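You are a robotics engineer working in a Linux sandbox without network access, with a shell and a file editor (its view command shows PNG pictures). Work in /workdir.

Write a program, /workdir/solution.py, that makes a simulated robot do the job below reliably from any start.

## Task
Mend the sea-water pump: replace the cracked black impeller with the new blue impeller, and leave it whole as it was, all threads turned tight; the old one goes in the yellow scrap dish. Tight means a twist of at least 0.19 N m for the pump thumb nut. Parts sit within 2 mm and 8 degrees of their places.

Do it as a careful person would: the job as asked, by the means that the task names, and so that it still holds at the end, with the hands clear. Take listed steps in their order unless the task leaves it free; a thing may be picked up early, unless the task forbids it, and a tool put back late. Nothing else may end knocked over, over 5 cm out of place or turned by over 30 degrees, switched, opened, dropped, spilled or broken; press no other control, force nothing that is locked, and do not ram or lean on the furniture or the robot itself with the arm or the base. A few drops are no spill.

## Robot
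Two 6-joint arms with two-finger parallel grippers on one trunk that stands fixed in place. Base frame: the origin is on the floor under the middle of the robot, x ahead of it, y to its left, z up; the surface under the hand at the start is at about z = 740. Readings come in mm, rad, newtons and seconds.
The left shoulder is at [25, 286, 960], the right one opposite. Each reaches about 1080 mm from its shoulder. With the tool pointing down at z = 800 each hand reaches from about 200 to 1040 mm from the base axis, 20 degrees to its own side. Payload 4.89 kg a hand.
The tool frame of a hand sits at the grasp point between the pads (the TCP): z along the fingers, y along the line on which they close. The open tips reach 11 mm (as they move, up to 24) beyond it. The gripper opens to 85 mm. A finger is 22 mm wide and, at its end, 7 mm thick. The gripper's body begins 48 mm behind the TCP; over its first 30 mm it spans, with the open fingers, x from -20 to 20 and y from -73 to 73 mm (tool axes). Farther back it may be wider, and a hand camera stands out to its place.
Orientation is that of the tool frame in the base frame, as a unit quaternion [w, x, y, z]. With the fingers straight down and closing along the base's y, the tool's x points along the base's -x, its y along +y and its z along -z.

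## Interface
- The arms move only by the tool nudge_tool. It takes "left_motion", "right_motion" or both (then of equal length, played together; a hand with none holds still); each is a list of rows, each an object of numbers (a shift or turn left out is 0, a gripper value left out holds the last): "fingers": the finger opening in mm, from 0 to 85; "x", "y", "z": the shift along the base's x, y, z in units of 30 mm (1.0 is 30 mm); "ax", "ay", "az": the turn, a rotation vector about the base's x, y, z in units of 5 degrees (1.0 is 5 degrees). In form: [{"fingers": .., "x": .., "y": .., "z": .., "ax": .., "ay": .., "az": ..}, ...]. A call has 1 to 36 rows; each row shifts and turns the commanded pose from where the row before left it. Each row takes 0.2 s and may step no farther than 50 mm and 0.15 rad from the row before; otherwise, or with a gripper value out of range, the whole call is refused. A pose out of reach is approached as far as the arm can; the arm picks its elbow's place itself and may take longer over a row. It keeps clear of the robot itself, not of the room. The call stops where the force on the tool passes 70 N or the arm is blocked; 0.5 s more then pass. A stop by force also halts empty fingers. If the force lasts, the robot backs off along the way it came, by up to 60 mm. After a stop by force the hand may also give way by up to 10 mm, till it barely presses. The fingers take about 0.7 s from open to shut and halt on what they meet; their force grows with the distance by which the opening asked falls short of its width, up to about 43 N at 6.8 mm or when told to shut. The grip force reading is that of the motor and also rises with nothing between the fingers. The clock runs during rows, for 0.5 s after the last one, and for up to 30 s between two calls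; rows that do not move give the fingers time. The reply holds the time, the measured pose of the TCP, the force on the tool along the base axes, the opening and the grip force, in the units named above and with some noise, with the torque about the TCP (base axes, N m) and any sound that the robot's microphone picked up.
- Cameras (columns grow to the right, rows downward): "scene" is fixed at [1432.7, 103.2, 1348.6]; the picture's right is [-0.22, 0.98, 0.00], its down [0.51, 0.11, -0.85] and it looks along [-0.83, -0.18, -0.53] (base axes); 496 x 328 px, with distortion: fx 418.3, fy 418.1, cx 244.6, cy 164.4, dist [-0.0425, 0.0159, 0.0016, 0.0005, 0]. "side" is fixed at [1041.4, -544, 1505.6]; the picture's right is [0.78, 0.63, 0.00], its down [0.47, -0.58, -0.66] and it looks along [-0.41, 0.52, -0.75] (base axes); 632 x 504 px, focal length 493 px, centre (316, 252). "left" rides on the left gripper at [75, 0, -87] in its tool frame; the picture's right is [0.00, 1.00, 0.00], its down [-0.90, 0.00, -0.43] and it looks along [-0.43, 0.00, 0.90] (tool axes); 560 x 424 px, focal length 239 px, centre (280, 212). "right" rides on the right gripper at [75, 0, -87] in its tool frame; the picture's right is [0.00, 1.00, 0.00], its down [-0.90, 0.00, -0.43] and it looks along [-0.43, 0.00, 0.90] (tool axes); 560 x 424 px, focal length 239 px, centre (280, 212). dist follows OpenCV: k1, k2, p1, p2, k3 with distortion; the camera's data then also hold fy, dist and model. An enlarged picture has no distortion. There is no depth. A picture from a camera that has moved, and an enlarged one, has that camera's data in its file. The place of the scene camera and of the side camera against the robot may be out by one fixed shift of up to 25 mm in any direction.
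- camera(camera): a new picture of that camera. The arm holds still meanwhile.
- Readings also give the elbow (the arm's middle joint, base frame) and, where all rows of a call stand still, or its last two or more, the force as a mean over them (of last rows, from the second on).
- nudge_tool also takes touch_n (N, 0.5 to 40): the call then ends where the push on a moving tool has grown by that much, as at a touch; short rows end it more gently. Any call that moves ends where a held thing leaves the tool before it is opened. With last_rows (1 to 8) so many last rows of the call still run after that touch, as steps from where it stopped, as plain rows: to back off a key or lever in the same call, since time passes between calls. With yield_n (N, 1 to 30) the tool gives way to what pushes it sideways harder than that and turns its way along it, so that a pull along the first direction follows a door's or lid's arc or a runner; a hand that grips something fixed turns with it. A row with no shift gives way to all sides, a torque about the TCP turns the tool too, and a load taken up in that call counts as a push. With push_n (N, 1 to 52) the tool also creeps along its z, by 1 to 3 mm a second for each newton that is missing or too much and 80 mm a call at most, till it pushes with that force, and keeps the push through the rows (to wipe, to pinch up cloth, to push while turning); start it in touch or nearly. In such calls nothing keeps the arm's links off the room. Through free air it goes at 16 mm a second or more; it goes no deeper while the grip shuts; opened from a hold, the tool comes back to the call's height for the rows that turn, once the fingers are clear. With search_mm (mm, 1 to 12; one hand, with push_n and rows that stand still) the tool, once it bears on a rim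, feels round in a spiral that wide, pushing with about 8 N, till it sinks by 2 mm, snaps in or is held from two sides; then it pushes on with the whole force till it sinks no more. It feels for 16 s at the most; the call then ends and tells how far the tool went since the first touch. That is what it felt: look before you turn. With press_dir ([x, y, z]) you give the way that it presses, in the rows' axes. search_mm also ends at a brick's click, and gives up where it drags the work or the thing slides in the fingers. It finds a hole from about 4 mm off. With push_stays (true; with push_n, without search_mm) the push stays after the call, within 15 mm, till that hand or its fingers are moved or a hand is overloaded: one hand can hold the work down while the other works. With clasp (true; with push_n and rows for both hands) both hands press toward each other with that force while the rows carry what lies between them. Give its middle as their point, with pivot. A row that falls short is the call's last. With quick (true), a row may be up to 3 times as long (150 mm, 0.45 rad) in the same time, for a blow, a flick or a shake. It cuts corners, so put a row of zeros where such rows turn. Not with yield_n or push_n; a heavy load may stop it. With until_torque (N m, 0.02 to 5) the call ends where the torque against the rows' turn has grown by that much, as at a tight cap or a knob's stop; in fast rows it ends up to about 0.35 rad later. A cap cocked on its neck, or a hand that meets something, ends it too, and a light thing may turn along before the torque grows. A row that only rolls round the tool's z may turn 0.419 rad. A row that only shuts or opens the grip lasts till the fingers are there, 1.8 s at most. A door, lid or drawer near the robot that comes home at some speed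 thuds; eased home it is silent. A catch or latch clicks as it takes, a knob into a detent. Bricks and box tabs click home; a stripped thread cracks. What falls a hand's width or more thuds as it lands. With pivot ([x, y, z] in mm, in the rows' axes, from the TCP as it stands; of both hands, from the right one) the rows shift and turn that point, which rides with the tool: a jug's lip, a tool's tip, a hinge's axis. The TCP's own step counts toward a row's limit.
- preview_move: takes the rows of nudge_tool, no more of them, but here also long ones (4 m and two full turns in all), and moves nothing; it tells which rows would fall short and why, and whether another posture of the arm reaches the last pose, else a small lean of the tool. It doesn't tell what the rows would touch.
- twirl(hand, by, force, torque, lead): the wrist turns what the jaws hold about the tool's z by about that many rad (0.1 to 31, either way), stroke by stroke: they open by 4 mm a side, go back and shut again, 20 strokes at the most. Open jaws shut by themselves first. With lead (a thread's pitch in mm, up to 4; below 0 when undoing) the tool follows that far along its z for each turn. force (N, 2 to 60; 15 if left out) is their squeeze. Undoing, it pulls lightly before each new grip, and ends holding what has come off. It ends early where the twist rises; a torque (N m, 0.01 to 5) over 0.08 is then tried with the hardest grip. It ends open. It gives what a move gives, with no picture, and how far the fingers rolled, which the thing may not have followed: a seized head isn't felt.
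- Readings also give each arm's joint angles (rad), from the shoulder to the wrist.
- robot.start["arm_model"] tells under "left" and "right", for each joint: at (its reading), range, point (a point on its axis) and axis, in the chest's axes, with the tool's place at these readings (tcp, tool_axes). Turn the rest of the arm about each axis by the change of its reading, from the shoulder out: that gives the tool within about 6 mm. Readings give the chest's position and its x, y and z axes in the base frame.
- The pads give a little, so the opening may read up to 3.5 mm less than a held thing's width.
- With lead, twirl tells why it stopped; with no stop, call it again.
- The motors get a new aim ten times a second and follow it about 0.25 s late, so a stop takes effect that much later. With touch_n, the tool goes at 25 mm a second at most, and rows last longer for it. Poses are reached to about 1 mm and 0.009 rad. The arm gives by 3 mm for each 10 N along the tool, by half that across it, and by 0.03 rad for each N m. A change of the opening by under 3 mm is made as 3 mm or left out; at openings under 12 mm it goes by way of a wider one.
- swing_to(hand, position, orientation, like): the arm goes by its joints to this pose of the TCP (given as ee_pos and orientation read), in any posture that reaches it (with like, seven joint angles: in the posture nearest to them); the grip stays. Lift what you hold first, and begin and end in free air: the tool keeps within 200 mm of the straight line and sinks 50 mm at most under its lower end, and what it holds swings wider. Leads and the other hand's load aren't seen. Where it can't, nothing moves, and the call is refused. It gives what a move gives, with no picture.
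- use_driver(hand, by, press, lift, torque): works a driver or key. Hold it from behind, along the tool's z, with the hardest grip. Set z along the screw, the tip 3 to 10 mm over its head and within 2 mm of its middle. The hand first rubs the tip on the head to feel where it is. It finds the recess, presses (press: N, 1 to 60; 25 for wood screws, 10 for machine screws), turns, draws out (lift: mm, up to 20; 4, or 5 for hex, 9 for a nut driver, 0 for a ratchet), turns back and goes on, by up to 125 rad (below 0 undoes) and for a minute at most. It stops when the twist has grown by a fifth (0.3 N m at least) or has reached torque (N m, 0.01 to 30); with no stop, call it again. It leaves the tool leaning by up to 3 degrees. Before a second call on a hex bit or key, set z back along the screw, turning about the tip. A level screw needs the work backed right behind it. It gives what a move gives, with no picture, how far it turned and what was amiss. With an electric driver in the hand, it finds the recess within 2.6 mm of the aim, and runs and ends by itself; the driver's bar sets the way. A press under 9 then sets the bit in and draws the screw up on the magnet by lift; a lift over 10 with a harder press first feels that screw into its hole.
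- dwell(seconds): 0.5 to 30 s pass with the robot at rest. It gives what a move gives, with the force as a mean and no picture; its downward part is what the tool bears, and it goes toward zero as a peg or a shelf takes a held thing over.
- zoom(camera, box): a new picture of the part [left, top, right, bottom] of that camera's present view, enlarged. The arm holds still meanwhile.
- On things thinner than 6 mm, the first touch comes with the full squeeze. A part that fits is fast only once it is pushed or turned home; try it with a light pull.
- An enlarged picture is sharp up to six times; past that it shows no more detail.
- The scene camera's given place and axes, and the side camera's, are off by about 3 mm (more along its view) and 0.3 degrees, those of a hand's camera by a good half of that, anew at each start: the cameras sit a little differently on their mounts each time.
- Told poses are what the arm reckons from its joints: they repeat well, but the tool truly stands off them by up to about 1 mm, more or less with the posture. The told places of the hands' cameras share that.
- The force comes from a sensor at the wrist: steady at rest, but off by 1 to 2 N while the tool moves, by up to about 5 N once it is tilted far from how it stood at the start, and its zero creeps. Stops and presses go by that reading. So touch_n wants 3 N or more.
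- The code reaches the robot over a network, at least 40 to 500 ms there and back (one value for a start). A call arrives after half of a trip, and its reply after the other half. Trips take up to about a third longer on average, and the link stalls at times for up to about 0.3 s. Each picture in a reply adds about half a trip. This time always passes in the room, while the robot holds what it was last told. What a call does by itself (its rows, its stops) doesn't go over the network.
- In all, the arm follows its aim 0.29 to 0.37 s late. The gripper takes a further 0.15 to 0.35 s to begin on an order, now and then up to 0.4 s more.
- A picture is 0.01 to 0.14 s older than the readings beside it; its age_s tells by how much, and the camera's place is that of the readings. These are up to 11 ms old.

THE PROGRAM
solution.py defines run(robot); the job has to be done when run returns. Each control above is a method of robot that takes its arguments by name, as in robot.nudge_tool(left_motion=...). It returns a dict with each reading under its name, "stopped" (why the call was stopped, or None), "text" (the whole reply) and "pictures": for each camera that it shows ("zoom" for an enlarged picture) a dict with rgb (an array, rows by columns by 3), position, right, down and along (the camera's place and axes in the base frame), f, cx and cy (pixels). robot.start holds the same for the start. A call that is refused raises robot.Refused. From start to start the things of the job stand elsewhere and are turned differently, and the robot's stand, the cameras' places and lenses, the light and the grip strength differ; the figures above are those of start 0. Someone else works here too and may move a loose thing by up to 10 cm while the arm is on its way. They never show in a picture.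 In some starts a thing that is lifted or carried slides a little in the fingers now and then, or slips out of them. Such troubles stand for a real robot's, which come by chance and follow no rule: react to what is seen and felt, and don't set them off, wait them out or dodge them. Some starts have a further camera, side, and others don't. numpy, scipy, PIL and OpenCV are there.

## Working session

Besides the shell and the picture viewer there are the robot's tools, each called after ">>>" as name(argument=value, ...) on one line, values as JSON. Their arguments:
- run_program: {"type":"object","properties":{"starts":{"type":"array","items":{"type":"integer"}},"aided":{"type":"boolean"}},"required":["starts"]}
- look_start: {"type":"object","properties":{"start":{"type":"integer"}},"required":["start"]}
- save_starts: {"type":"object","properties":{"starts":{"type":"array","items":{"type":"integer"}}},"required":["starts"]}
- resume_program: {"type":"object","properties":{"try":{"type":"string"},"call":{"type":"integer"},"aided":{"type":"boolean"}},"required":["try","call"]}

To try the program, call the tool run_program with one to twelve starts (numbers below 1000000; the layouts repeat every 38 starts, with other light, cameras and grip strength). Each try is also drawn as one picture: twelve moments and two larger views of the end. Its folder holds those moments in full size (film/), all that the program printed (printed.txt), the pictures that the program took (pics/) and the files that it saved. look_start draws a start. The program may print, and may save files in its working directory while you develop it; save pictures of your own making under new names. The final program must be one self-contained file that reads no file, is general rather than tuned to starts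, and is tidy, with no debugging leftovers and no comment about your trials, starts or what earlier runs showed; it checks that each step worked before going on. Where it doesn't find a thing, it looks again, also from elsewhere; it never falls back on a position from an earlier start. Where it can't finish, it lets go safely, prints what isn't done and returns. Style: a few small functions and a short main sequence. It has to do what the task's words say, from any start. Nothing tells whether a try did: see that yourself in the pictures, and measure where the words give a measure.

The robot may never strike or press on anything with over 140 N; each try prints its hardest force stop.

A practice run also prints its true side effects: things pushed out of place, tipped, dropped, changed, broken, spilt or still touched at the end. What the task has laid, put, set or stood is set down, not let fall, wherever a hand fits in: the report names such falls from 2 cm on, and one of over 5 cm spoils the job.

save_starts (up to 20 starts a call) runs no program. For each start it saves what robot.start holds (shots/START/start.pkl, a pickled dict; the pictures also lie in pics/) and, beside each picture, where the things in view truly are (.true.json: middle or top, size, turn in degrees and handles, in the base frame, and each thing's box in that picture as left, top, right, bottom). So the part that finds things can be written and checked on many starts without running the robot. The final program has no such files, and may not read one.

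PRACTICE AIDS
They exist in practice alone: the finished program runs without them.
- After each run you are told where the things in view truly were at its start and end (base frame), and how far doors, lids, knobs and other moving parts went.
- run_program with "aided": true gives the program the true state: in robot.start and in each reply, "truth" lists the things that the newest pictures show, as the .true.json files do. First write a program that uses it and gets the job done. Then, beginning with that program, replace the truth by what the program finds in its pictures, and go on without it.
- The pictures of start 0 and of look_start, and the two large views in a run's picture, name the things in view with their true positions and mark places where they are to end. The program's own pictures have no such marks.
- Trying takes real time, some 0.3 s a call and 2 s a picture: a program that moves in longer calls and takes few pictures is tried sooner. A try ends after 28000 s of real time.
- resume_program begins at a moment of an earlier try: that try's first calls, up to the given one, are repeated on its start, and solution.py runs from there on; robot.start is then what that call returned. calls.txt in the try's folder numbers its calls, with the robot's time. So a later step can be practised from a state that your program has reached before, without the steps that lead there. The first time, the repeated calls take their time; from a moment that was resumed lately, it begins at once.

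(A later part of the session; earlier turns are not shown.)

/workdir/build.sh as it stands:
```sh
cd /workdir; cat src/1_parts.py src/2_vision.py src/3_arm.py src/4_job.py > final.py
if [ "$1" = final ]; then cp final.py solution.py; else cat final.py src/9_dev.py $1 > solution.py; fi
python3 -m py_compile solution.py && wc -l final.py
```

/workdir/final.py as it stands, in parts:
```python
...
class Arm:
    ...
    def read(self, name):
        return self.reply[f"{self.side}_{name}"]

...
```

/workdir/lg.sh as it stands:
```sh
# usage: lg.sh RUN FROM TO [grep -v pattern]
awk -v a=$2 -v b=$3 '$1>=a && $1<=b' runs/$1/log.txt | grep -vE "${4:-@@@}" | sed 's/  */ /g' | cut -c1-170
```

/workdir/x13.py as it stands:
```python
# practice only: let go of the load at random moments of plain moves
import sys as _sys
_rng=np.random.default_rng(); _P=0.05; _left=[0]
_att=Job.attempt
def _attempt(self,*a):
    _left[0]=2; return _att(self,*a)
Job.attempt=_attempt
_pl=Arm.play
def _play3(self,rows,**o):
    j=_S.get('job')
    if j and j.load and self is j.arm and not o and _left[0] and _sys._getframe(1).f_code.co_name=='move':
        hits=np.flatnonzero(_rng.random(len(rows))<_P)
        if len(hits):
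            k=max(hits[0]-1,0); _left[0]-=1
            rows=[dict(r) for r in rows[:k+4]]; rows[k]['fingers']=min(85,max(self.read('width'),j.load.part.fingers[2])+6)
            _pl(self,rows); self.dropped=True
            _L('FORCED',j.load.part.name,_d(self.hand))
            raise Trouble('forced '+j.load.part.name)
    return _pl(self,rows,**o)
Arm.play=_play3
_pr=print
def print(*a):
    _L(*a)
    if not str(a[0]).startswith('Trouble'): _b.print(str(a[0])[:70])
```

```bash
cd /workdir; grep -h FORCED runs/059_*/log.txt | awk '{print $4,$5}' | sed 's/<.*//' | sort | uniq -c; echo real slips; python3 - <<'EOF'
import glob,re
for f in sorted(glob.glob('runs/0*/log.txt')):
    n=int(f[5:8])
    L=open(f).read().split('\n')
    for i,l in enumerate(L):
        if 'left the tool' in l:
            att=[x for x in L[:i] if '> attempt' in x]
            ctx=[x for x in L[:i] if re.search(r'> (lift_clear|set_down|install|stand_up|free_spot|grasp|unscrew|lower|check_hold|find )',x)]
            tr=[x.split('TRUE')[1] for x in L[i+1:i+3] if 'TRUE' in x]
            print(f[5:-8],l.split()[0],att[-1].split('attempt')[1] if att else '', '|',' '.join(ctx[-1].split()[3:5]) if ctx else '',re.search(r'\. \w (\d+).*?(\[[\d.]+, [-\d.]+, [\d.]+\])',l).groups(),tr[:1])
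EOF
```

```text
     10 chamber 
     11 cover 
      4 new impeller
      7 old impeller
     46 thumb nut
real slipsTraceback (most recent call last):
  File "<stdin>", line 10, in <module>
AttributeError: 'NoneType' object has no attribute 'groups'
```

```bash
cd /workdir && for s in 400 401 404 405 406 407 408 411; do r=059_start$s; n=$(grep FORCED runs/$r/log.txt | tail -1 | awk '{print $1}'); echo "=== $s last forced at $n"; sh lg.sh $r $((n-1)) $((n+14)) '> |find_pump|< find <|lift_off_seat' | head -16; grep Trouble runs/$r/log.txt | tail -9 | cut -d: -f2 | uniq -c; done
```

```text
=== 400 last forced at 227
 226 465.5 . l 2 [830.9, -2.3, 889.7] y0.0 F[-0.3, -0.2, -5.5] T-0.01 w75.6 g39.2 e[0.5,-0.1,-0.3] s13 
 226 465.5 TRUE pump chamber (831, -3, 879, 180, 0)
 226 465.5 < pick_up None held <0.1 9.4 -23.7 y0.0 t0.3>
 227 467.2 . l 5 [81.6] [695.6, 15.9, 889.8] y0.0 F[-0.6, -0.7, -0.4] T0.01 w81.9 g0.0 e[0.1,0.0,-0.2] s27 
 227 467.2 TRUE pump chamber (793, 34, 810, 45, 55)
 227 467.2 FORCED chamber <695.6 15.9 889.8 y0.0 t0.4>
 227 467.2 Trouble: forced chamber.
 228 468.8 . l 1 [85] [695.8, 15.8, 889.8] y0.0 F[-0.5, -0.3, -0.5] T0.0 w85.0 g0.1 e[0.3,-0.1,-0.2] s0 
 229 469.7 . l 1 [85] [716.0, 25.2, 889.7] y0.0 F[-1.0, -1.0, -0.2] T0.02 w85.0 g0.0 e[0.2,0.0,-0.3] s22 
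 230 469.7 loose chamber (749.00) [695.75 25.16] (None 0.00) 1.5s
 231 472.8 . l 4 [85] [850.0, 6.9, 889.8] y-0.0 F[-1.0, -0.2, 0.3] T0.01 w85.0 g0.1 e[-0.4,-0.3,-0.2] s34 
 233 478.5 . l 5 [85] [699.8, 37.4, 1029.3] y0.0 F[0.5, -0.5, -1.0] T0.0 w85.0 g0.0 e[-0.6,0.2,-0.7] s41 
 235 481.1 . l 5 [85] [582.5, 128.8, 889.6] y0.0 F[-0.4, -0.6, 0.1] T0.01 w85.0 g0.0 e[-0.5,0.2,-0.4] s41 
 237 486.3 . l 7 [85] [857.1, 48.6, 889.3] y-0.0 F[-1.1, -0.4, 0.2] T0.01 w85.0 g0.1 e[-0.9,-0.4,-0.7] s41 
 239 491.7 . l 8 [85] [539.5, 7.4, 1029.7] y0.0 F[0.6, -0.2, -0.9] T0.0 w85.0 g0.1 e[-0.9,0.2,-0.3] s44 
 241 494.4 . l 5 [85] [700.7, 77.7, 919.0] y-0.0 F[-1.0, -0.4, -0.2] T0.02 w85.0 g0.1 e[0.3,0.5,-1.0] s41 
      9  the chamber is not to be found.
=== 401 last forced at 222
 221 483.7 . r 2 [794.1, -93.4, 890.3] y-29.8 F[0.0, 0.8, -1.2] T-0.01 w44.2 g36.9 e[-0.5,0.4,0.3] s21 
 221 483.7 TRUE cracked black impeller (795, -94, 872, 180, 0)
 221 483.7 < pick_up None held <0.7 0.0 -28.6 y-90.1 t0.3>
 222 485.9 . r 7 [50.2] [598.1, -89.4, 890.0] y-8.7 F[0.0, 1.1, -1.5] T0.01 w49.9 g0.0 e[-0.5,1.0,0.0] s28 
 222 485.9 TRUE cracked black impeller (693, -135, 770, -121, 147)
 222 485.9 FORCED old impeller <598.1 -89.4 890.0 y-8.7 t0.2>
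 222 485.9 Trouble: forced old impeller.
 223 487.5 . r 1 [52] [598.0, -89.4, 890.0] y-8.7 F[-0.4, 0.9, -1.5] T0.01 w53.1 g0.0 e[-0.6,1.0,0.0] s0 
 224 488.7 . r 2 [85] [513.7, -88.7, 889.9] y0.1 F[-0.2, -0.1, -0.7] T0.01 w84.8 g0.1 e[-0.9,0.3,-0.1] s42 
 226 488.7 < in_dish False 
 227 490.9 . r 3 [85] [618.4, -88.9, 890.0] y0.1 F[-1.2, 0.3, -0.3] T0.0 w85.1 g0.0 e[-0.4,0.5,0.0] s35 
 229 495.2 . r 5 [85] [813.9, -93.2, 890.1] y0.1 F[-0.7, -0.1, -0.2] T-0.02 w85.1 g0.1 e[-0.7,0.6,0.1] s39 
 231 500.7 . r 5 [85] [663.9, -63.3, 1030.0] y0.1 F[-0.6, -0.2, -1.3] T0.0 w84.8 g0.1 e[-0.7,0.5,0.0] s41 
 233 502.8 . r 4 [85] [709.8, -135.3, 890.0] y0.1 F[-0.8, 0.1, 0.2] T0.0 w85.1 g0.1 e[-0.8,-0.1,0.0] s41 
 235 507.3 . r 1 [85] [718.1, -133.5, 890.2] y0.1 F[-1.4, 0.2, -0.7] T0.0 w85.1 g0.0 e[-0.7,0.6,0.2] s8 
      4  the old impeller is not in the fingers.
      5  the old impeller is not to be found.
=== 404 last forced at 213
 212 437.6 . l 2 [794.5, 6.3, 890.6] y-30.0 F[-0.3, 0.5, -0.5] T-0.02 w44.0 g34.2 e[0.1,0.2,0.6] s21 
 212 437.6 TRUE cracked black impeller (795, 6, 873, 180, 1)
 212 437.6 < pick_up None held <-0.3 -0.0 -28.2 y-89.9 t0.1>
 213 439.3 . l 4 [50.1] [681.9, 7.8, 889.8] y-17.8 F[-0.2, -0.4, 0.0] T0.0 w50.1 g0.0 e[-0.4,-0.0,-0.2] s28 
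 213 439.3 TRUE cracked black impeller (779, 14, 817, -180, 54)
 213 439.3 FORCED old impeller <681.9 7.8 889.8 y-17.8 t0.3>
 213 439.3 Trouble: forced old impeller.
 214 440.9 . l 1 [52] [682.0, 7.9, 889.8] y-17.8 F[-0.1, -0.1, 0.5] T0.0 w53.2 g0.1 e[-0.3,0.1,-0.2] s0 
 215 442.4 . l 4 [85] [513.6, 10.0, 890.0] y-0.1 F[0.3, -0.2, -0.1] T-0.02 w84.8 g0.0 e[-0.4,-0.4,0.0] s42 
 217 442.4 < in_dish False 
 218 444.8 . l 5 [85] [701.7, 7.4, 890.6] y-0.2 F[0.1, 0.1, 0.0] T-0.03 w85.1 g0.1 e[0.1,-0.6,0.6] s38 
 220 448.4 . l 3 [85] [814.5, 5.6, 891.1] y-0.2 F[-0.8, 0.4, 0.5] T0.01 w85.1 g0.0 e[0.1,-0.5,1.1] s38 
 222 453.8 . l 5 [85] [664.3, 36.3, 1029.7] y-0.2 F[0.1, -0.1, 0.2] T0.0 w84.8 g0.0 e[-0.1,0.2,-0.3] s41 
 224 455.6 . l 4 [85] [637.9, 81.9, 890.3] y-0.2 F[-0.1, -0.2, 1.0] T-0.01 w85.1 g0.0 e[-0.2,-0.7,0.3] s37 
 226 459.5 . l 1 [85] [640.0, 63.9, 890.6] y-0.2 F[-0.1, 0.1, 0.3] T-0.01 w85.1 g0.1 e[-0.4,-0.8,0.6] s18 
      9  the old impeller is not to be found.
=== 405 last forced at 237
 236 542.7 . r 2 [795.6, -102.7, 889.9] y0.6 F[-0.4, 0.3, -4.5] T0.01 w75.5 g44.2 e[0.5,0.6,-0.1] s13 
 236 542.7 TRUE pump chamber (795, -103, 879, -180, 0)
 236 542.7 < pick_up None held <-0.5 9.4 -24.0 y-0.3 t0.1>
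 237 544.6 . r 5 [81.6] [656.1, -85.7, 889.5] y0.6 F[0.0, 0.4, 0.3] T0.03 w81.9 g0.0 e[0.7,0.2,-0.5] s28 
 237 544.6 TRUE pump chamber (759, -67, 810, 44, 55)
 237 544.6 FORCED chamber <656.1 -85.7 889.5 y0.6 t0.1>
 237 544.6 Trouble: forced chamber.
 238 546.4 . r 1 [85] [656.1, -85.6, 889.6] y0.6 F[0.1, 0.5, 0.4] T0.02 w85.3 g0.0 e[0.7,0.3,-0.4] s0 
 239 547.5 . r 1 [85] [675.6, -76.6, 889.7] y0.1 F[-0.6, 0.1, 0.3] T0.02 w85.3 g0.0 e[0.0,-0.3,-0.3] s22 
 240 547.5 loose chamber (749.00) [655.58 -76.3 ] (None 0.00) 2.2s
 241 551.7 . r 4 [85] [815.8, -93.8, 889.9] y0.1 F[-0.4, 0.6, 0.0] T0.02 w85.3 g0.0 e[0.7,0.1,-0.1] s35 
 243 558.0 . r 5 [85] [665.7, -63.6, 1030.0] y0.1 F[0.0, 0.5, 0.2] T0.03 w85.3 g0.0 e[0.6,0.3,0.0] s41 
 245 560.6 . r 4 [85] [709.0, 28.7, 890.5] y0.1 F[-0.2, 0.4, 0.6] T0.02 w85.3 g0.0 e[0.4,0.0,0.5] s43 
 247 567.2 . r 4 [85] [820.0, -51.4, 890.0] y0.1 F[-0.3, 0.6, 0.4] T0.01 w85.3 g0.1 e[0.6,0.8,0.0] s34 
 249 573.3 . r 8 [85] [505.5, -93.7, 1029.2] y0.1 F[0.0, -0.2, 0.5] T0.01 w85.3 g0.1 e[0.4,0.2,-0.8] s43 
 251 576.5 . r 5 [85] [665.6, -23.8, 920.0] y0.1 F[-0.8, -0.1, 0.4] T0.01 w85.3 g0.1 e[0.5,0.1,0.0] s41 
      9  the chamber is not to be found.
=== 406 last forced at 115
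 114 280.3 . r 1 [793.8, -82.9, 889.7] y175.1 F[0.1, 0.0, -1.0] T-0.02 w24.5 g35.6 e[0.0,0.3,-0.3] s9 
 114 280.3 TRUE pump thumb nut (793, -82, 870, -143, 1)
 114 280.3 < pick_up None held <0.3 0.1 -28.1 y-0.0 t0.6>
 115 282.2 . r 5 [30.5] [793.7, -83.0, 889.6] y65.2 F[0.0, -0.2, -0.2] T-0.02 w30.3 g0.0 e[-0.1,0.2,-0.4] s0 
 115 282.2 TRUE pump thumb nut (814, -152, 762, -24, 90)
 115 282.2 TRUE pump thumb nut (828, -25, 833, -180, 0)
 115 282.2 TRUE pump thumb nut (764, 85, 756, -76, 0)
 115 282.2 FORCED thumb nut <793.7 -83.0 889.6 y65.2 t0.3>
 115 282.2 Trouble: forced thumb nut.
 116 283.8 . r 1 [35] [793.7, -82.9, 889.6] y65.2 F[0.1, 0.0, -0.5] T-0.02 w35.4 g0.1 e[-0.1,0.3,-0.4] s0 
 116 283.8 TRUE pump thumb nut (873, -203, 747, -54, 180)
 117 286.4 . r 4 [85] [814.2, -44.6, 889.8] y0.1 F[0.0, 0.2, -0.2] T-0.01 w85.3 g0.1 e[0.4,-0.4,-0.2] s44 
 119 286.4 match thumb nut r 6 (None 0.00) 0.2s
 120 288.7 . r 1 [85] [814.0, -83.2, 890.2] y0.1 F[0.0, -0.1, -0.3] T-0.02 w85.3 g0.1 e[0.2,-0.4,0.2] s39 
 122 293.9 . r 1 [85] [814.2, -83.2, 890.4] y0.1 F[0.3, 0.1, -0.6] T-0.02 w85.3 g0.0 e[0.4,-0.2,0.4] s0 
 124 303.7 . r 5 [85] [663.7, -14.4, 1029.8] y0.1 F[0.2, -0.2, -0.7] T-0.03 w85.3 g0.2 e[-0.2,-0.4,-0.2] s43 
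      1  forced thumb nut.
      8  the thumb nut is not to be found.
=== 407 last forced at 265
 264 559.3 . r 2 [855.1, -93.3, 889.6] y-29.2 F[0.4, 0.4, -1.1] T-0.01 w43.9 g46.0 e[0.5,-0.2,-0.4] s21 
 264 559.3 TRUE cracked black impeller (855, -93, 872, -179, 0)
 264 559.3 < pick_up None held <-0.3 -0.0 -27.7 y-90.2 t0.2>
 265 561.2 . r 6 [50.1] [675.9, -90.7, 889.4] y-7.2 F[0.0, 1.4, 0.4] T0.01 w50.0 g0.0 e[0.8,-0.7,-0.6] s30 ['heard: thud']
 265 561.2 TRUE cracked black impeller (740, -92, 769, -165, 10)
 265 561.2 FORCED old impeller <675.9 -90.7 889.4 y-7.2>
 265 561.2 Trouble: forced old impeller.
 266 562.8 . r 1 [52] [675.6, -90.6, 889.5] y-7.2 F[-0.1, 0.8, 0.1] T0.0 w52.7 g0.0 e[0.5,-0.6,-0.5] s0 
 267 564.5 . r 2 [85] [615.4, -89.2, 889.6] y0.1 F[0.1, 0.4, 0.1] T-0.01 w84.8 g0.0 e[0.2,-0.3,-0.4] s30 
 269 564.5 < in_dish False 
 270 566.6 . r 2 [85] [695.6, -91.1, 890.0] y0.1 F[-0.6, 0.1, -0.5] T-0.01 w84.8 g0.0 e[0.0,-0.4,0.0] s40 
 272 571.3 . r 4 [85] [874.8, -93.3, 889.6] y0.1 F[-0.1, 0.0, -0.1] T0.01 w84.8 g0.1 e[0.2,-0.2,-0.4] s45 
 274 576.3 . r 5 [85] [725.2, -63.5, 1029.3] y0.1 F[0.7, 0.3, -0.3] T0.0 w84.8 g0.1 e[0.6,-0.4,-0.7] s41 
 276 578.3 . r 4 [85] [761.7, -92.3, 889.6] y0.1 F[-0.2, -0.2, -0.2] T0.0 w84.8 g0.1 e[0.4,-0.0,-0.4] s37 
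 278 583.4 . r 2 [52] [733.2, -93.8, 889.7] y-15.2 F[0.0, 0.2, 0.1] T-0.01 w52.0 g0.0 e[0.7,-0.5,-0.3] s14 
 279 587.2 . r 15 {'touch_n': 6} [733.3, -93.8, 816.1] y-15.3 F[0.5, -0.1, 0.9] T0.02 w52.0 g0.1 e[0.8,-0.5,-0.1] s5 
      2  the old impeller is not in the fingers.
      7  the old impeller is not to be found.
=== 408 last forced at 255
 254 508.3 . l 2 [794.9, 5.2, 890.5] y-29.5 F[0.5, -0.4, 0.6] T-0.01 w44.5 g33.2 e[0.0,-0.3,0.5] s21 
 254 508.3 TRUE cracked black impeller (795, 5, 873, 175, 0)
 254 508.3 < pick_up None held <0.4 -0.0 -28.4 y-90.3 t0.4>
 255 511.0 . l 10 [50.5] [514.8, 10.6, 890.5] y0.3 F[0.5, -0.5, 0.1] T0.0 w50.9 g0.0 e[-0.1,0.3,0.5] s28 
 255 511.0 TRUE cracked black impeller (578, 1, 769, -78, 90)
 255 511.0 FORCED old impeller <514.8 10.6 890.5 y0.3 t0.5>
 255 511.0 Trouble: forced old impeller.
 256 511.8 . l 1 [52] [515.1, 10.5, 890.7] y0.3 F[0.6, -0.3, 0.3] T0.0 w50.9 g0.1 e[0.2,0.2,0.7] s0 
 257 513.1 . l 1 [85] [515.1, 10.5, 890.7] y0.3 F[0.4, -0.5, 0.2] T0.0 w85.1 g0.1 e[0.2,0.2,0.7] s0 
 259 513.1 < in_dish False 
 260 514.6 . l 1 [85] [535.0, 11.0, 890.2] y0.3 F[0.1, -0.9, 0.7] T-0.01 w85.1 g0.1 e[-0.0,0.2,0.2] s20 
 262 519.6 . l 7 [85] [814.2, 5.9, 890.7] y0.2 F[-0.2, -0.5, -0.3] T-0.02 w85.1 g0.2 e[-0.7,0.4,0.7] s40 
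 264 524.2 . l 5 [85] [664.3, 36.3, 1029.3] y0.3 F[0.5, -0.2, 0.4] T-0.01 w85.1 g0.0 e[-0.6,0.8,-0.7] s41 
 266 526.0 . l 4 [85] [630.4, 2.7, 890.3] y0.3 F[0.2, 0.0, 0.5] T0.01 w85.1 g0.1 e[-0.1,0.1,0.3] s37 
 268 529.6 . l 1 [85] [645.9, -10.9, 889.8] y0.2 F[0.0, 0.2, 0.2] T0.0 w85.1 g0.1 e[0.0,0.7,-0.2] s21 
      9  the old impeller is not to be found.
=== 411 last forced at 250
 249 520.8 . l 2 [794.6, 5.5, 890.0] y29.7 F[-0.2, 0.3, -1.2] T0.0 w44.0 g38.2 e[-0.4,-0.5,0.0] s20 
 249 520.8 TRUE cracked black impeller (795, 5, 872, -180, 0)
 249 520.8 < pick_up None held <0.3 0.0 -28.3 y-89.8 t0.1>
 250 523.1 . l 8 [50.1] [570.7, 9.1, 889.7] y5.8 F[0.7, -0.2, -0.3] T0.02 w50.0 g0.0 e[-0.3,-0.4,-0.3] s28 
 250 523.1 TRUE cracked black impeller (690, -28, 768, -65, 153)
 250 523.1 FORCED old impeller <570.7 9.1 889.7 y5.8 t0.1>
 250 523.1 Trouble: forced old impeller.
 251 524.7 . l 1 [52] [570.7, 9.0, 889.9] y5.8 F[0.7, -0.3, -0.7] T0.02 w52.8 g0.0 e[-0.3,-0.5,-0.1] s0 
 252 526.6 . l 2 [85] [514.7, 10.3, 890.1] y-0.1 F[-0.1, 0.0, -0.7] T0.0 w84.8 g0.0 e[-0.3,-0.1,0.1] s28 
 254 526.6 < in_dish False 
 255 528.5 . l 2 [85] [590.7, 8.5, 890.1] y-0.1 F[0.5, 0.7, -0.7] T0.02 w84.8 g0.1 e[-0.3,-0.7,0.1] s38 
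 257 532.8 . l 5 [85] [814.6, 6.1, 890.0] y-0.1 F[0.1, -0.4, -1.0] T0.01 w84.8 g0.1 e[-0.4,0.1,0.0] s45 
 259 537.4 . l 5 [85] [664.5, 35.7, 1030.1] y-0.1 F[-0.4, 0.3, -0.2] T0.01 w84.8 g0.1 e[-0.5,-0.3,0.1] s41 
 261 539.2 . l 4 [85] [636.7, 108.9, 889.7] y-0.1 F[0.1, -0.4, -0.3] T0.01 w84.8 g0.0 e[-0.2,-0.2,-0.3] s40 
 263 542.9 . l 1 [85] [605.8, 105.0, 889.8] y-0.1 F[0.5, -1.1, 0.1] T0.01 w84.8 g0.0 e[-0.3,0.1,-0.2] s31 
      2  the old impeller is not in the fingers.
      7  the old impeller is not to be found.
```

```bash
cd /workdir && python3 - <<'EOF'
import glob,re,collections
C=collections.Counter(); N=0
for f in sorted(glob.glob('runs/0*/log.txt')):
    n=int(f[5:8])
    L=open(f).read().split('\n')
    if n>=24 and n!=59 and any('tighten' in l for l in L): N+=1
    for i,l in enumerate(L):
        if 'left the tool' in l and ' . ' in l:
            att=[x for x in L[:i] if '> attempt' in x]
            ctx=[x for x in L[:i] if re.search(r'> (lift_clear|set_down|install|stand_up|free_spot|grasp|unscrew|lower|check_hold|find )',x)]
            tr=[x.split('TRUE')[1] for x in L[i+1:i+3] if 'TRUE' in x]
            nx=[re.sub(r'\s+',' ',x).split('< find')[1] for x in L[i+1:i+60] if '< find <' in x]
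            m=re.search(r'\. \w (\d+).*?(\[[\d.]+, [-\d.]+, [\d.]+\])',l)
            a=att[-1].split('attempt')[1] if att else ''
            C[re.sub(r'\d','',a)]+=1
            print(f[5:-8],l.split()[0],a,'|',' '.join(ctx[-1].split()[3:5])[:16] if ctx else '',m.groups() if m else '',tr[:1])
print(C,N)
EOF
```

```text
019_start6 350  put_on thumb nut0 | find pump ('5', '[773.9, 114.6, 889.9]') [' pump thumb nut (798, 112, 756, 1, 180)']
021_start13 294  put_on thumb nut1 | grasp thumb ('5', '[646.6, 108.7, 861.6]') []
021_start16 114  take_off thumb nut2 | set_down <701.6 ('16', '[864.9, -25.3, 890.7]') [' pump thumb nut (751, 108, 756, 78, 0)']
021_start8 224  put_on cover | grasp cover ('5', '[625.8, 176.4, 875.6]') []
024_start17 126  take_off cover | set_down <685.7 ('6', '[698.5, 22.5, 889.9]') [' pump cover (737, -24, 771, -179, 21)']
024_start22 331  put_on thumb nut0 | grasp thumb ('5', '[764.1, 80.9, 890.4]') [' pump thumb nut (780, 69, 762, 69, 90)']
024_start24 309  put_on thumb nut1 | grasp thumb ('5', '[763.9, 130.3, 890.0]') [' pump thumb nut (766, 173, 756, -110, 180)']
024_start25 267  put_on cover | grasp cover ('5', '[694.7, 36.4, 889.7]') [' pump cover (698, 27, 758, -180, 0)']
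024_start25 339  put_on thumb nut1 | grasp thumb ('5', '[768.7, 71.9, 890.7]') [' pump thumb nut (807, 93, 756, 79, 180)']
025_start24 369  put_on thumb nut0 | grasp thumb ('5', '[761.9, 174.1, 867.4]') [' pump thumb nut (760, 173, 756, -111, 180)']
028_start18 896  again thumb nut0 | grasp thumb ('5', '[757.0, 28.9, 843.4]') [' pump thumb nut (773, 44, 762, -135, 90)']
028_start18 1055  again thumb nut2 | grasp thumb ('1', '[703.3, 32.8, 795.7]') []
028_start18 1486  again thumb nut0 | grasp thumb ('1', '[765.0, 34.5, 797.2]') []
038_start17 291  put_on thumb nut1 | grasp thumb ('5', '[812.1, 29.4, 889.5]') [' pump thumb nut (812, 30, 756, 46, 0)']
038_start25 76  take_off thumb nut1 | set_down <607.8 ('3', '[607.7, 34.9, 812.2]') [' pump thumb nut (609, 34, 756, 65, 0)']
038_start30 227  put_on cover | grasp cover ('5', '[736.1, 34.7, 855.7]') []
038_start34 353  put_on thumb nut0 | grasp thumb ('5', '[814.8, 184.9, 867.7]') [' pump thumb nut (814, 185, 756, 107, 0)']
042_start142 77  take_off thumb nut1 | set_down <697.1 ('6', '[697.0, 133.4, 788.7]') []
042_start142 139  take_off cover | grasp cover ('4', '[796.4, 5.6, 873.4]') []
042_start142 171  take_off chamber | grasp chamber ('2', '[795.7, -3.8, 890.2]') []
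042_start142 291  put_on thumb nut2 | grasp thumb ('5', '[696.9, 134.1, 888.3]') []
042_start143 103  take_off thumb nut2 | unscrew thumb ('3', '[828.1, -75.5, 881.6]') []
042_start148 144  take_off chamber | grasp chamber ('2', '[846.4, 45.0, 890.2]') []
045_start212 43  take_off thumb nut0 | set_down <763.6 ('12', '[763.4, 82.6, 890.1]') []
045_start212 59  take_off thumb nut0 | grasp thumb ('5', '[784.0, 51.5, 889.9]') []
045_start213 46  take_off thumb nut0 | unscrew thumb ('1', '[762.1, -74.8, 883.2]') []
045_start213 93  take_off thumb nut1 | set_down <627.4 ('16', '[679.4, -18.7, 890.7]') []
045_start221 73  take_off thumb nut1 | set_down <696.1 ('13', '[695.7, 133.7, 890.6]') []
045_start221 89  take_off thumb nut1 | grasp thumb ('5', '[692.6, 168.9, 884.3]') []
046_start225 144  take_off chamber | grasp chamber ('1', '[794.2, -153.9, 889.1]') []
046_start225 359  put_on thumb nut1 | grasp thumb ('5', '[830.6, -14.3, 890.7]') []
046_start226 106  take_off thumb nut2 | set_down <836.5 ('3', '[836.4, 183.9, 812.8]') []
046_start226 124  take_off thumb nut2 | grasp thumb ('5', '[834.0, 184.6, 889.3]') []
046_start226 318  put_on cover | grasp cover ('5', '[524.0, 183.0, 880.9]') []
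046_start247 258  put_on chamber | grasp chamber ('5', '[717.5, -133.6, 885.4]') []
048_start300 40  take_off thumb nut0 | unscrew thumb ('3', '[810.9, 74.5, 881.1]') []
048_start307 119  take_off cover | grasp cover ('4', '[795.6, -43.8, 873.1]') []
048_start307 133  take_off cover | set_down <525.3 ('10', '[671.9, 15.1, 890.6]') []
048_start308 124  take_off cover | set_down <524.3 ('11', '[711.3, 93.5, 889.8]') []
048_start308 238  put_on chamber | grasp chamber ('5', '[625.6, 63.3, 884.4]') []
048_start310 230  put_on chamber | grasp chamber ('5', '[625.7, -22.6, 889.1]') []
049_start313 208  put_on chamber | grasp chamber ('5', '[627.5, -3.5, 890.4]') []
049_start314 71  take_off thumb nut1 | set_down <693.0 ('15', '[692.5, 33.2, 890.3]') []
049_start321 39  take_off thumb nut0 | set_down <765.6 ('12', '[764.8, 33.4, 889.3]') []
054_start340 42  take_off thumb nut0 | set_down <765.3 ('3', '[765.0, 183.6, 812.6]') [' pump thumb nut (766, 184, 756, 107, 0)']
054_start340 157  take_off chamber | set_down <624.4 ('6', '[623.7, 32.1, 890.2]') [' pump chamber (634, 32, 762, -180, 0)']
Counter({' take_off thumb nut': 16, ' put_on thumb nut': 10, ' take_off cover': 5, ' put_on cover': 4, ' take_off chamber': 4, ' put_on chamber': 4, ' again thumb nut': 3}) 81
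```

```bash
cd /workdir && sed -i 's/if j and j.load and self is j.arm/if j and j.load and j.load not in (j.old,j.new) and self is j.arm/; s/_P=0.05/_P=0.04/' x13.py && sh build.sh x13.py
```

```text
1031 final.py
```

>>> run_program(starts=[412,413,414,415,416,417,418,419,420,421,422,423], aided=true)

```text
start 412: the program ran to its end; ended at 1378 s after 654 calls; force stops 0; side effects: none; picture: runs/060_start412/film.png
truly, at the start (base frame, mm): new blue impeller middle [722.0, -14.0, 760.0], turned 123.0 degrees; pump chamber middle [845.0, -154.0, 808.0], turned 180.0 degrees; pump cover middle [845.0, -154.0, 830.0], turned 180.0 degrees; pump thumb nut middle [845.0, -184.0, 833.0], turned 180.0 degrees; pump thumb nut middle [879.0, -126.0, 833.0], turned 180.0 degrees; pump thumb nut middle [811.0, -126.0, 833.0], turned 180.0 degrees; yellow scrap dish inside top [545.0, -140.0, 753.0], turned 180.0 degrees; pump leaflet middle [799.0, -413.0, 873.0], turned 178.0 degrees; yellow scrap dish middle [545.0, -140.0, 761.0], turned 180.0 degrees
truly, at the end (base frame, mm): new blue impeller middle [845.0, -145.0, 806.0], turned 180.0 degrees; pump chamber middle [845.0, -154.0, 808.0], turned -180.0 degrees; pump cover middle [846.0, -154.0, 830.0], turned 180.0 degrees; pump thumb nut middle [845.0, -184.0, 833.0], turned 95.0 degrees; pump thumb nut middle [879.0, -126.0, 833.0], turned 51.0 degrees; pump thumb nut middle [811.0, -126.0, 833.0], turned -150.0 degrees; cracked black impeller middle [545.0, -140.0, 764.0], turned -180.0 degrees; yellow scrap dish inside top [545.0, -140.0, 753.0], turned 180.0 degrees; yellow scrap dish middle [545.0, -140.0, 761.0], turned 180.0 degrees
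The pump is mended.

start 413: the program ran to its end; ended at 1176 s after 529 calls; force stops 0; side effects: none; picture: runs/060_start413/film.png
truly, at the start (base frame, mm): new blue impeller middle [593.0, 123.0, 760.0], turned 162.0 degrees; pump chamber middle [795.0, 46.0, 808.0], turned 180.0 degrees; pump cover middle [795.0, 46.0, 830.0], turned 180.0 degrees; pump thumb nut middle [795.0, 16.0, 833.0], turned 180.0 degrees; pump thumb nut middle [829.0, 74.0, 833.0], turned 180.0 degrees; pump thumb nut middle [761.0, 74.0, 833.0], turned 180.0 degrees; yellow scrap dish inside top [495.0, 60.0, 753.0], turned 180.0 degrees; yellow scrap dish middle [495.0, 60.0, 761.0], turned 180.0 degrees; pump leaflet middle [837.0, -227.0, 873.0], turned 177.0 degrees
truly, at the end (base frame, mm): new blue impeller middle [795.0, 55.0, 806.0], turned 118.0 degrees; pump chamber middle [715.0, -33.0, 771.0], turned 118.0 degrees; pump cover middle [526.0, 174.0, 758.0], turned 180.0 degrees; pump thumb nut middle [696.0, 183.0, 756.0], turned 119.0 degrees; pump thumb nut middle [837.0, 184.0, 756.0], turned 112.0 degrees; pump thumb nut middle [765.0, 184.0, 756.0], turned 116.0 degrees; cracked black impeller middle [496.0, 59.0, 764.0], turned -180.0 degrees; yellow scrap dish inside top [495.0, 60.0, 753.0], turned 180.0 degrees; yellow scrap dish middle [495.0, 60.0, 761.0], turned 180.0 degrees; pump pedestal middle [795.0, 55.0, 793.0], turned 180.0 degrees; pump kit board middle [795.0, 80.0, 744.0], turned 180.0 degrees
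Not done: put on the chamber, put on the cover, put on the thumb nut,

start 414: the program ran to its end; ended at 1295 s after 659 calls; force stops 0; side effects: none; picture: runs/060_start414/film.png
truly, at the start (base frame, mm): new blue impeller middle [633.0, 183.0, 760.0], turned -131.0 degrees; pump chamber middle [845.0, 46.0, 808.0], turned 180.0 degrees; pump cover middle [845.0, 46.0, 830.0], turned 180.0 degrees; pump thumb nut middle [845.0, 16.0, 833.0], turned 180.0 degrees; pump thumb nut middle [879.0, 74.0, 833.0], turned 180.0 degrees; pump thumb nut middle [811.0, 74.0, 833.0], turned 180.0 degrees; yellow scrap dish inside top [545.0, 60.0, 753.0], turned 180.0 degrees; yellow scrap dish middle [545.0, 60.0, 761.0], turned 180.0 degrees; pump leaflet middle [839.0, -223.0, 873.0], turned -176.0 degrees; pump kit board middle [845.0, 80.0, 744.0], turned 180.0 degrees; pump pedestal middle [845.0, 55.0, 793.0], turned 180.0 degrees
truly, at the end (base frame, mm): new blue impeller middle [845.0, 55.0, 806.0], turned 180.0 degrees; pump chamber middle [845.0, 46.0, 808.0], turned 179.0 degrees; pump cover middle [845.0, 46.0, 830.0], turned 180.0 degrees; pump thumb nut middle [845.0, 16.0, 833.0], turned 115.0 degrees; pump thumb nut middle [878.0, 74.0, 833.0], turned -144.0 degrees; pump thumb nut middle [811.0, 74.0, 833.0], turned 84.0 degrees; cracked black impeller middle [545.0, 63.0, 764.0], turned -180.0 degrees; yellow scrap dish inside top [545.0, 60.0, 753.0], turned 180.0 degrees; yellow scrap dish middle [545.0, 60.0, 761.0], turned 180.0 degrees
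truly, parts that move: blue mailer left front ear turns from 90 (shut) to 0 (open) degrees: -0 at the start, -0 to -0 on the way, -0 at the end; blue mailer front wall turns from 90 (shut) to 0 (open) degrees: 0 at the start, 0 to 0 on the way, 0 at the end; blue mailer right front ear turns from 90 (shut) to 0 (open) degrees: -0 at the start, -0 to -0 on the way, -0 at the end
The pump is mended.

start 415: the program ran to its end; ended at 1134 s after 541 calls; force stops 0; side effects: none; picture: runs/060_start415/film.png
truly, at the start (base frame, mm): new blue impeller middle [664.0, 4.0, 760.0], turned 86.0 degrees; pump chamber middle [795.0, -154.0, 808.0], turned 180.0 degrees; pump cover middle [795.0, -154.0, 830.0], turned -180.0 degrees; pump thumb nut middle [795.0, -184.0, 833.0], turned -180.0 degrees; pump thumb nut middle [829.0, -126.0, 833.0], turned -180.0 degrees; pump thumb nut middle [761.0, -126.0, 833.0], turned -180.0 degrees; yellow scrap dish inside top [495.0, -140.0, 753.0], turned -180.0 degrees; pump leaflet middle [796.0, -411.0, 873.0], turned 178.0 degrees; yellow scrap dish middle [495.0, -140.0, 761.0], turned -180.0 degrees
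truly, at the end (base frame, mm): new blue impeller middle [794.0, -146.0, 806.0], turned 120.0 degrees; pump chamber middle [794.0, -155.0, 808.0], turned -180.0 degrees; pump cover middle [793.0, -155.0, 830.0], turned 180.0 degrees; pump thumb nut middle [794.0, -185.0, 833.0], turned 37.0 degrees; pump thumb nut middle [828.0, -126.0, 833.0], turned 5.0 degrees; pump thumb nut middle [760.0, -126.0, 833.0], turned 20.0 degrees; cracked black impeller middle [495.0, -141.0, 764.0], turned -180.0 degrees; yellow scrap dish inside top [494.0, -140.0, 753.0], turned 180.0 degrees; yellow scrap dish middle [494.0, -140.0, 761.0], turned 180.0 degrees
The pump is mended.

start 416: the program ran to its end; ended at 1496 s after 703 calls; force stops 0; side effects: none; picture: runs/060_start416/film.png
truly, at the start (base frame, mm): new blue impeller middle [647.0, 128.0, 760.0], turned 25.0 degrees; pump chamber middle [795.0, 46.0, 808.0], turned 180.0 degrees; pump cover middle [795.0, 46.0, 830.0], turned 180.0 degrees; pump thumb nut middle [795.0, 16.0, 833.0], turned 180.0 degrees; pump thumb nut middle [829.0, 74.0, 833.0], turned 180.0 degrees; pump thumb nut middle [761.0, 74.0, 833.0], turned 180.0 degrees; yellow scrap dish inside top [495.0, 60.0, 753.0], turned 180.0 degrees; yellow scrap dish middle [495.0, 60.0, 761.0], turned 180.0 degrees; pump leaflet middle [815.0, -211.0, 873.0], turned -179.0 degrees; pump pedestal middle [795.0, 55.0, 793.0], turned 180.0 degrees; pump kit board middle [795.0, 80.0, 744.0], turned 180.0 degrees
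truly, at the end (base frame, mm): new blue impeller middle [795.0, 54.0, 806.0], turned 0.0 degrees; pump chamber middle [795.0, 45.0, 808.0], turned -180.0 degrees; pump cover middle [795.0, 45.0, 830.0], turned -180.0 degrees; pump thumb nut middle [833.0, 183.0, 756.0], turned 120.0 degrees; pump thumb nut middle [875.0, -31.0, 756.0], turned 65.0 degrees; pump thumb nut middle [764.0, 182.0, 756.0], turned 116.0 degrees; cracked black impeller middle [495.0, 59.0, 764.0], turned -180.0 degrees; yellow scrap dish inside top [495.0, 60.0, 753.0], turned 180.0 degrees; yellow scrap dish middle [495.0, 60.0, 761.0], turned 180.0 degrees; pump pedestal middle [795.0, 54.0, 793.0], turned -180.0 degrees; pump kit board middle [795.0, 80.0, 744.0], turned 180.0 degrees
Not done: put on the thumb nut, put on the thumb nut, put on the thumb

start 417: the program ran to its end; ended at 1229 s after 605 calls; force stops 0; side effects: none; picture: runs/060_start417/film.png
truly, at the start (base frame, mm): new blue impeller middle [640.0, 46.0, 760.0], turned 179.0 degrees; pump chamber middle [845.0, -104.0, 808.0], turned 180.0 degrees; pump cover middle [845.0, -104.0, 830.0], turned 180.0 degrees; pump thumb nut middle [845.0, -134.0, 833.0], turned 180.0 degrees; pump thumb nut middle [879.0, -76.0, 833.0], turned 180.0 degrees; pump thumb nut middle [811.0, -76.0, 833.0], turned 180.0 degrees; yellow scrap dish inside top [545.0, -90.0, 753.0], turned 180.0 degrees; yellow scrap dish middle [545.0, -90.0, 761.0], turned 180.0 degrees; pump leaflet middle [859.0, -359.0, 873.0], turned 177.0 degrees
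truly, at the end (base frame, mm): new blue impeller middle [845.0, -95.0, 806.0], turned -180.0 degrees; pump chamber middle [845.0, -105.0, 808.0], turned 180.0 degrees; pump cover middle [758.0, -10.0, 758.0], turned -123.0 degrees; pump thumb nut middle [737.0, 33.0, 756.0], turned 1.0 degrees; pump thumb nut middle [773.0, 57.0, 756.0], turned 86.0 degrees; pump thumb nut middle [808.0, 33.0, 756.0], turned 85.0 degrees; cracked black impeller middle [545.0, -90.0, 764.0], turned -180.0 degrees; yellow scrap dish inside top [545.0, -90.0, 753.0], turned 180.0 degrees; yellow scrap dish middle [545.0, -90.0, 761.0], turned 180.0 degrees; pump pedestal middle [845.0, -95.0, 793.0], turned 180.0 degrees; pump kit board middle [845.0, -70.0, 744.0], turned 180.0 degrees
Not done: put on the cover, put on the thumb nut, put on the thumb nut

start 418: the program ran to its end; ended at 1509 s after 754 calls; force stops 0; side effects: none; picture: runs/060_start418/film.png
truly, at the start (base frame, mm): new blue impeller middle [637.0, 30.0, 760.0], turned 3.0 degrees; pump chamber middle [795.0, -104.0, 808.0], turned 180.0 degrees; pump cover middle [795.0, -104.0, 830.0], turned -180.0 degrees; pump thumb nut middle [795.0, -134.0, 833.0], turned -180.0 degrees; pump thumb nut middle [829.0, -76.0, 833.0], turned -180.0 degrees; pump thumb nut middle [761.0, -76.0, 833.0], turned -180.0 degrees; yellow scrap dish inside top [495.0, -90.0, 753.0], turned -180.0 degrees; yellow scrap dish middle [495.0, -90.0, 761.0], turned -180.0 degrees; pump leaflet middle [833.0, -377.0, 873.0], turned 179.0 degrees
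truly, at the end (base frame, mm): new blue impeller middle [795.0, -95.0, 806.0], turned 60.0 degrees; pump chamber middle [795.0, -104.0, 808.0], turned -180.0 degrees; pump cover middle [795.0, -104.0, 830.0], turned 180.0 degrees; pump thumb nut middle [795.0, -134.0, 833.0], turned 116.0 degrees; pump thumb nut middle [829.0, -75.0, 833.0], turned -21.0 degrees; pump thumb nut middle [761.0, -75.0, 833.0], turned 52.0 degrees; cracked black impeller middle [494.0, -86.0, 764.0], turned -179.0 degrees; yellow scrap dish inside top [494.0, -87.0, 753.0], turned -179.0 degrees; yellow scrap dish middle [494.0, -87.0, 761.0], turned -179.0 degrees
The pump is mended.

start 419: the program ran to its end; ended at 1034 s after 470 calls; force stops 0; side effects: none; picture: runs/060_start419/film.png
truly, at the start (base frame, mm): new blue impeller middle [608.0, 174.0, 760.0], turned -136.0 degrees; pump chamber middle [795.0, 46.0, 808.0], turned 180.0 degrees; pump cover middle [795.0, 46.0, 830.0], turned 180.0 degrees; pump thumb nut middle [795.0, 16.0, 833.0], turned 180.0 degrees; pump thumb nut middle [829.0, 74.0, 833.0], turned 180.0 degrees; pump thumb nut middle [761.0, 74.0, 833.0], turned 180.0 degrees; yellow scrap dish inside top [495.0, 60.0, 753.0], turned 180.0 degrees; pump leaflet middle [760.0, -224.0, 873.0], turned -175.0 degrees; yellow scrap dish middle [495.0, 60.0, 761.0], turned 180.0 degrees; pump kit board middle [795.0, 80.0, 744.0], turned 180.0 degrees; pump pedestal middle [795.0, 55.0, 793.0], turned 180.0 degrees
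truly, at the end (base frame, mm): new blue impeller middle [795.0, 56.0, 806.0], turned -180.0 degrees; pump chamber middle [795.0, 47.0, 808.0], turned 179.0 degrees; pump cover middle [795.0, 46.0, 830.0], turned -180.0 degrees; pump thumb nut middle [795.0, 17.0, 833.0], turned 69.0 degrees; pump thumb nut middle [829.0, 75.0, 833.0], turned 46.0 degrees; pump thumb nut middle [761.0, 75.0, 833.0], turned 84.0 degrees; cracked black impeller middle [495.0, 64.0, 764.0], turned 180.0 degrees; yellow scrap dish inside top [495.0, 61.0, 753.0], turned 180.0 degrees; yellow scrap dish middle [495.0, 61.0, 761.0], turned 180.0 degrees
truly, parts that move: blue mailer front wall turns from 90 (shut) to 0 (open) degrees: 0 at the start, 0 to 0 on the way, 0 at the end
The pump is mended.

start 420: the program ran to its end; ended at 1257 s after 613 calls; force stops 0; side effects: none; picture: runs/060_start420/film.png
truly, at the start (base frame, mm): new blue impeller middle [697.0, 56.0, 760.0], turned -175.0 degrees; pump chamber middle [845.0, -104.0, 808.0], turned 180.0 degrees; pump cover middle [845.0, -104.0, 830.0], turned 180.0 degrees; pump thumb nut middle [845.0, -134.0, 833.0], turned 180.0 degrees; pump thumb nut middle [879.0, -76.0, 833.0], turned 180.0 degrees; pump thumb nut middle [811.0, -76.0, 833.0], turned 180.0 degrees; yellow scrap dish inside top [545.0, -90.0, 753.0], turned 180.0 degrees; yellow scrap dish middle [545.0, -90.0, 761.0], turned 180.0 degrees; pump leaflet middle [780.0, -374.0, 873.0], turned 178.0 degrees
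truly, at the end (base frame, mm): new blue impeller middle [845.0, -94.0, 806.0], turned -180.0 degrees; pump chamber middle [845.0, -104.0, 808.0], turned 180.0 degrees; pump cover middle [845.0, -104.0, 830.0], turned 180.0 degrees; pump thumb nut middle [845.0, -133.0, 833.0], turned 10.0 degrees; pump thumb nut middle [879.0, -75.0, 833.0], turned 75.0 degrees; pump thumb nut middle [811.0, -75.0, 833.0], turned 10.0 degrees; cracked black impeller middle [546.0, -90.0, 764.0], turned -180.0 degrees; yellow scrap dish inside top [545.0, -90.0, 753.0], turned 180.0 degrees; yellow scrap dish middle [545.0, -90.0, 761.0], turned 180.0 degrees
The pump is mended.

start 421: the program ran to its end; ended at 1018 s after 542 calls; force stops 0; side effects: none; picture: runs/060_start421/film.png
truly, at the start (base frame, mm): new blue impeller middle [642.0, 16.0, 760.0], turned 49.0 degrees; pump chamber middle [795.0, -54.0, 808.0], turned 180.0 degrees; pump cover middle [795.0, -54.0, 830.0], turned 180.0 degrees; pump thumb nut middle [795.0, -84.0, 833.0], turned 180.0 degrees; pump thumb nut middle [829.0, -26.0, 833.0], turned 180.0 degrees; pump thumb nut middle [761.0, -26.0, 833.0], turned 180.0 degrees; yellow scrap dish inside top [495.0, -40.0, 753.0], turned 180.0 degrees; pump leaflet middle [762.0, -314.0, 873.0], turned -178.0 degrees; yellow scrap dish middle [495.0, -40.0, 761.0], turned 180.0 degrees; pump pedestal middle [795.0, -45.0, 793.0], turned 180.0 degrees; pump kit board middle [795.0, -20.0, 744.0], turned 180.0 degrees
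truly, at the end (base frame, mm): new blue impeller middle [793.0, -45.0, 806.0], turned 60.0 degrees; pump chamber middle [793.0, -54.0, 808.0], turned 180.0 degrees; pump cover middle [793.0, -55.0, 830.0], turned -180.0 degrees; pump thumb nut middle [793.0, -84.0, 833.0], turned 113.0 degrees; pump thumb nut middle [827.0, -26.0, 833.0], turned 61.0 degrees; pump thumb nut middle [759.0, -26.0, 833.0], turned 91.0 degrees; cracked black impeller middle [494.0, -41.0, 764.0], turned 180.0 degrees; yellow scrap dish inside top [494.0, -40.0, 753.0], turned 180.0 degrees; yellow scrap dish middle [494.0, -40.0, 761.0], turned 180.0 degrees
The pump is mended.

start 422: the program ran to its end; ended at 1733 s after 883 calls; force stops 0; side effects: none; picture: runs/060_start422/film.png
truly, at the start (base frame, mm): new blue impeller middle [648.0, 172.0, 760.0], turned 134.0 degrees; pump chamber middle [795.0, 46.0, 808.0], turned 180.0 degrees; pump cover middle [795.0, 46.0, 830.0], turned 180.0 degrees; pump thumb nut middle [795.0, 16.0, 833.0], turned 180.0 degrees; pump thumb nut middle [829.0, 74.0, 833.0], turned 180.0 degrees; pump thumb nut middle [761.0, 74.0, 833.0], turned 180.0 degrees; yellow scrap dish inside top [495.0, 60.0, 753.0], turned 180.0 degrees; pump leaflet middle [753.0, -221.0, 873.0], turned -180.0 degrees; yellow scrap dish middle [495.0, 60.0, 761.0], turned 180.0 degrees; pump kit board middle [795.0, 80.0, 744.0], turned 180.0 degrees; pump pedestal middle [795.0, 55.0, 793.0], turned 180.0 degrees
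truly, at the end (base frame, mm): new blue impeller middle [795.0, 55.0, 806.0], turned -60.0 degrees; pump chamber middle [794.0, 46.0, 808.0], turned 180.0 degrees; pump cover middle [795.0, 45.0, 830.0], turned 180.0 degrees; pump thumb nut middle [795.0, 16.0, 834.0], turned 129.0 degrees; pump thumb nut middle [829.0, 74.0, 833.0], turned 57.0 degrees; pump thumb nut middle [896.0, -100.0, 747.0], turned -131.0 degrees; cracked black impeller middle [494.0, 60.0, 764.0], turned 180.0 degrees; yellow scrap dish inside top [495.0, 60.0, 753.0], turned 180.0 degrees; yellow scrap dish middle [495.0, 60.0, 761.0], turned 180.0 degrees; pump pedestal middle [795.0, 55.0, 793.0], turned -180.0 degrees; pump kit board middle [795.0, 80.0, 744.0], turned 180.0 degrees
Not done: put on the thumb nut, tighten the thumb nut, tighten the thu

start 423: the program ran to its end; ended at 1945 s after 928 calls; force stops 0; side effects: none; picture: runs/060_start423/film.png
truly, at the start (base frame, mm): new blue impeller middle [701.0, 66.0, 760.0], turned -169.0 degrees; pump chamber middle [845.0, -4.0, 808.0], turned 180.0 degrees; pump cover middle [845.0, -4.0, 830.0], turned 180.0 degrees; pump thumb nut middle [845.0, -34.0, 833.0], turned 180.0 degrees; pump thumb nut middle [879.0, 24.0, 833.0], turned 180.0 degrees; pump thumb nut middle [811.0, 24.0, 833.0], turned 180.0 degrees; yellow scrap dish inside top [545.0, 10.0, 753.0], turned 180.0 degrees; pump leaflet middle [871.0, -274.0, 873.0], turned -177.0 degrees; yellow scrap dish middle [545.0, 10.0, 761.0], turned 180.0 degrees
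truly, at the end (base frame, mm): new blue impeller middle [832.0, 7.0, 806.0], turned -180.0 degrees; pump chamber middle [831.0, -2.0, 808.0], turned -180.0 degrees; pump cover middle [831.0, -2.0, 830.0], turned -180.0 degrees; pump thumb nut middle [832.0, -32.0, 833.0], turned 123.0 degrees; pump thumb nut middle [865.0, 27.0, 833.0], turned -118.0 degrees; pump thumb nut middle [884.0, -9.0, 768.0], turned -16.0 degrees; cracked black impeller middle [545.0, 11.0, 764.0], turned -120.0 degrees; yellow scrap dish inside top [545.0, 10.0, 753.0], turned 180.0 degrees; yellow scrap dish middle [545.0, 10.0, 761.0], turned 180.0 degrees; pump pedestal middle [831.0, 7.0, 793.0], turned -180.0 degrees; pump kit board middle [845.0, 30.0, 744.0], turned 180.0 degrees; pump leaflet middle [871.0, -274.0, 873.0], turned -177.0 degrees
Not done: put on the thumb nut, tighten the thumb nut, tighten the thu
```

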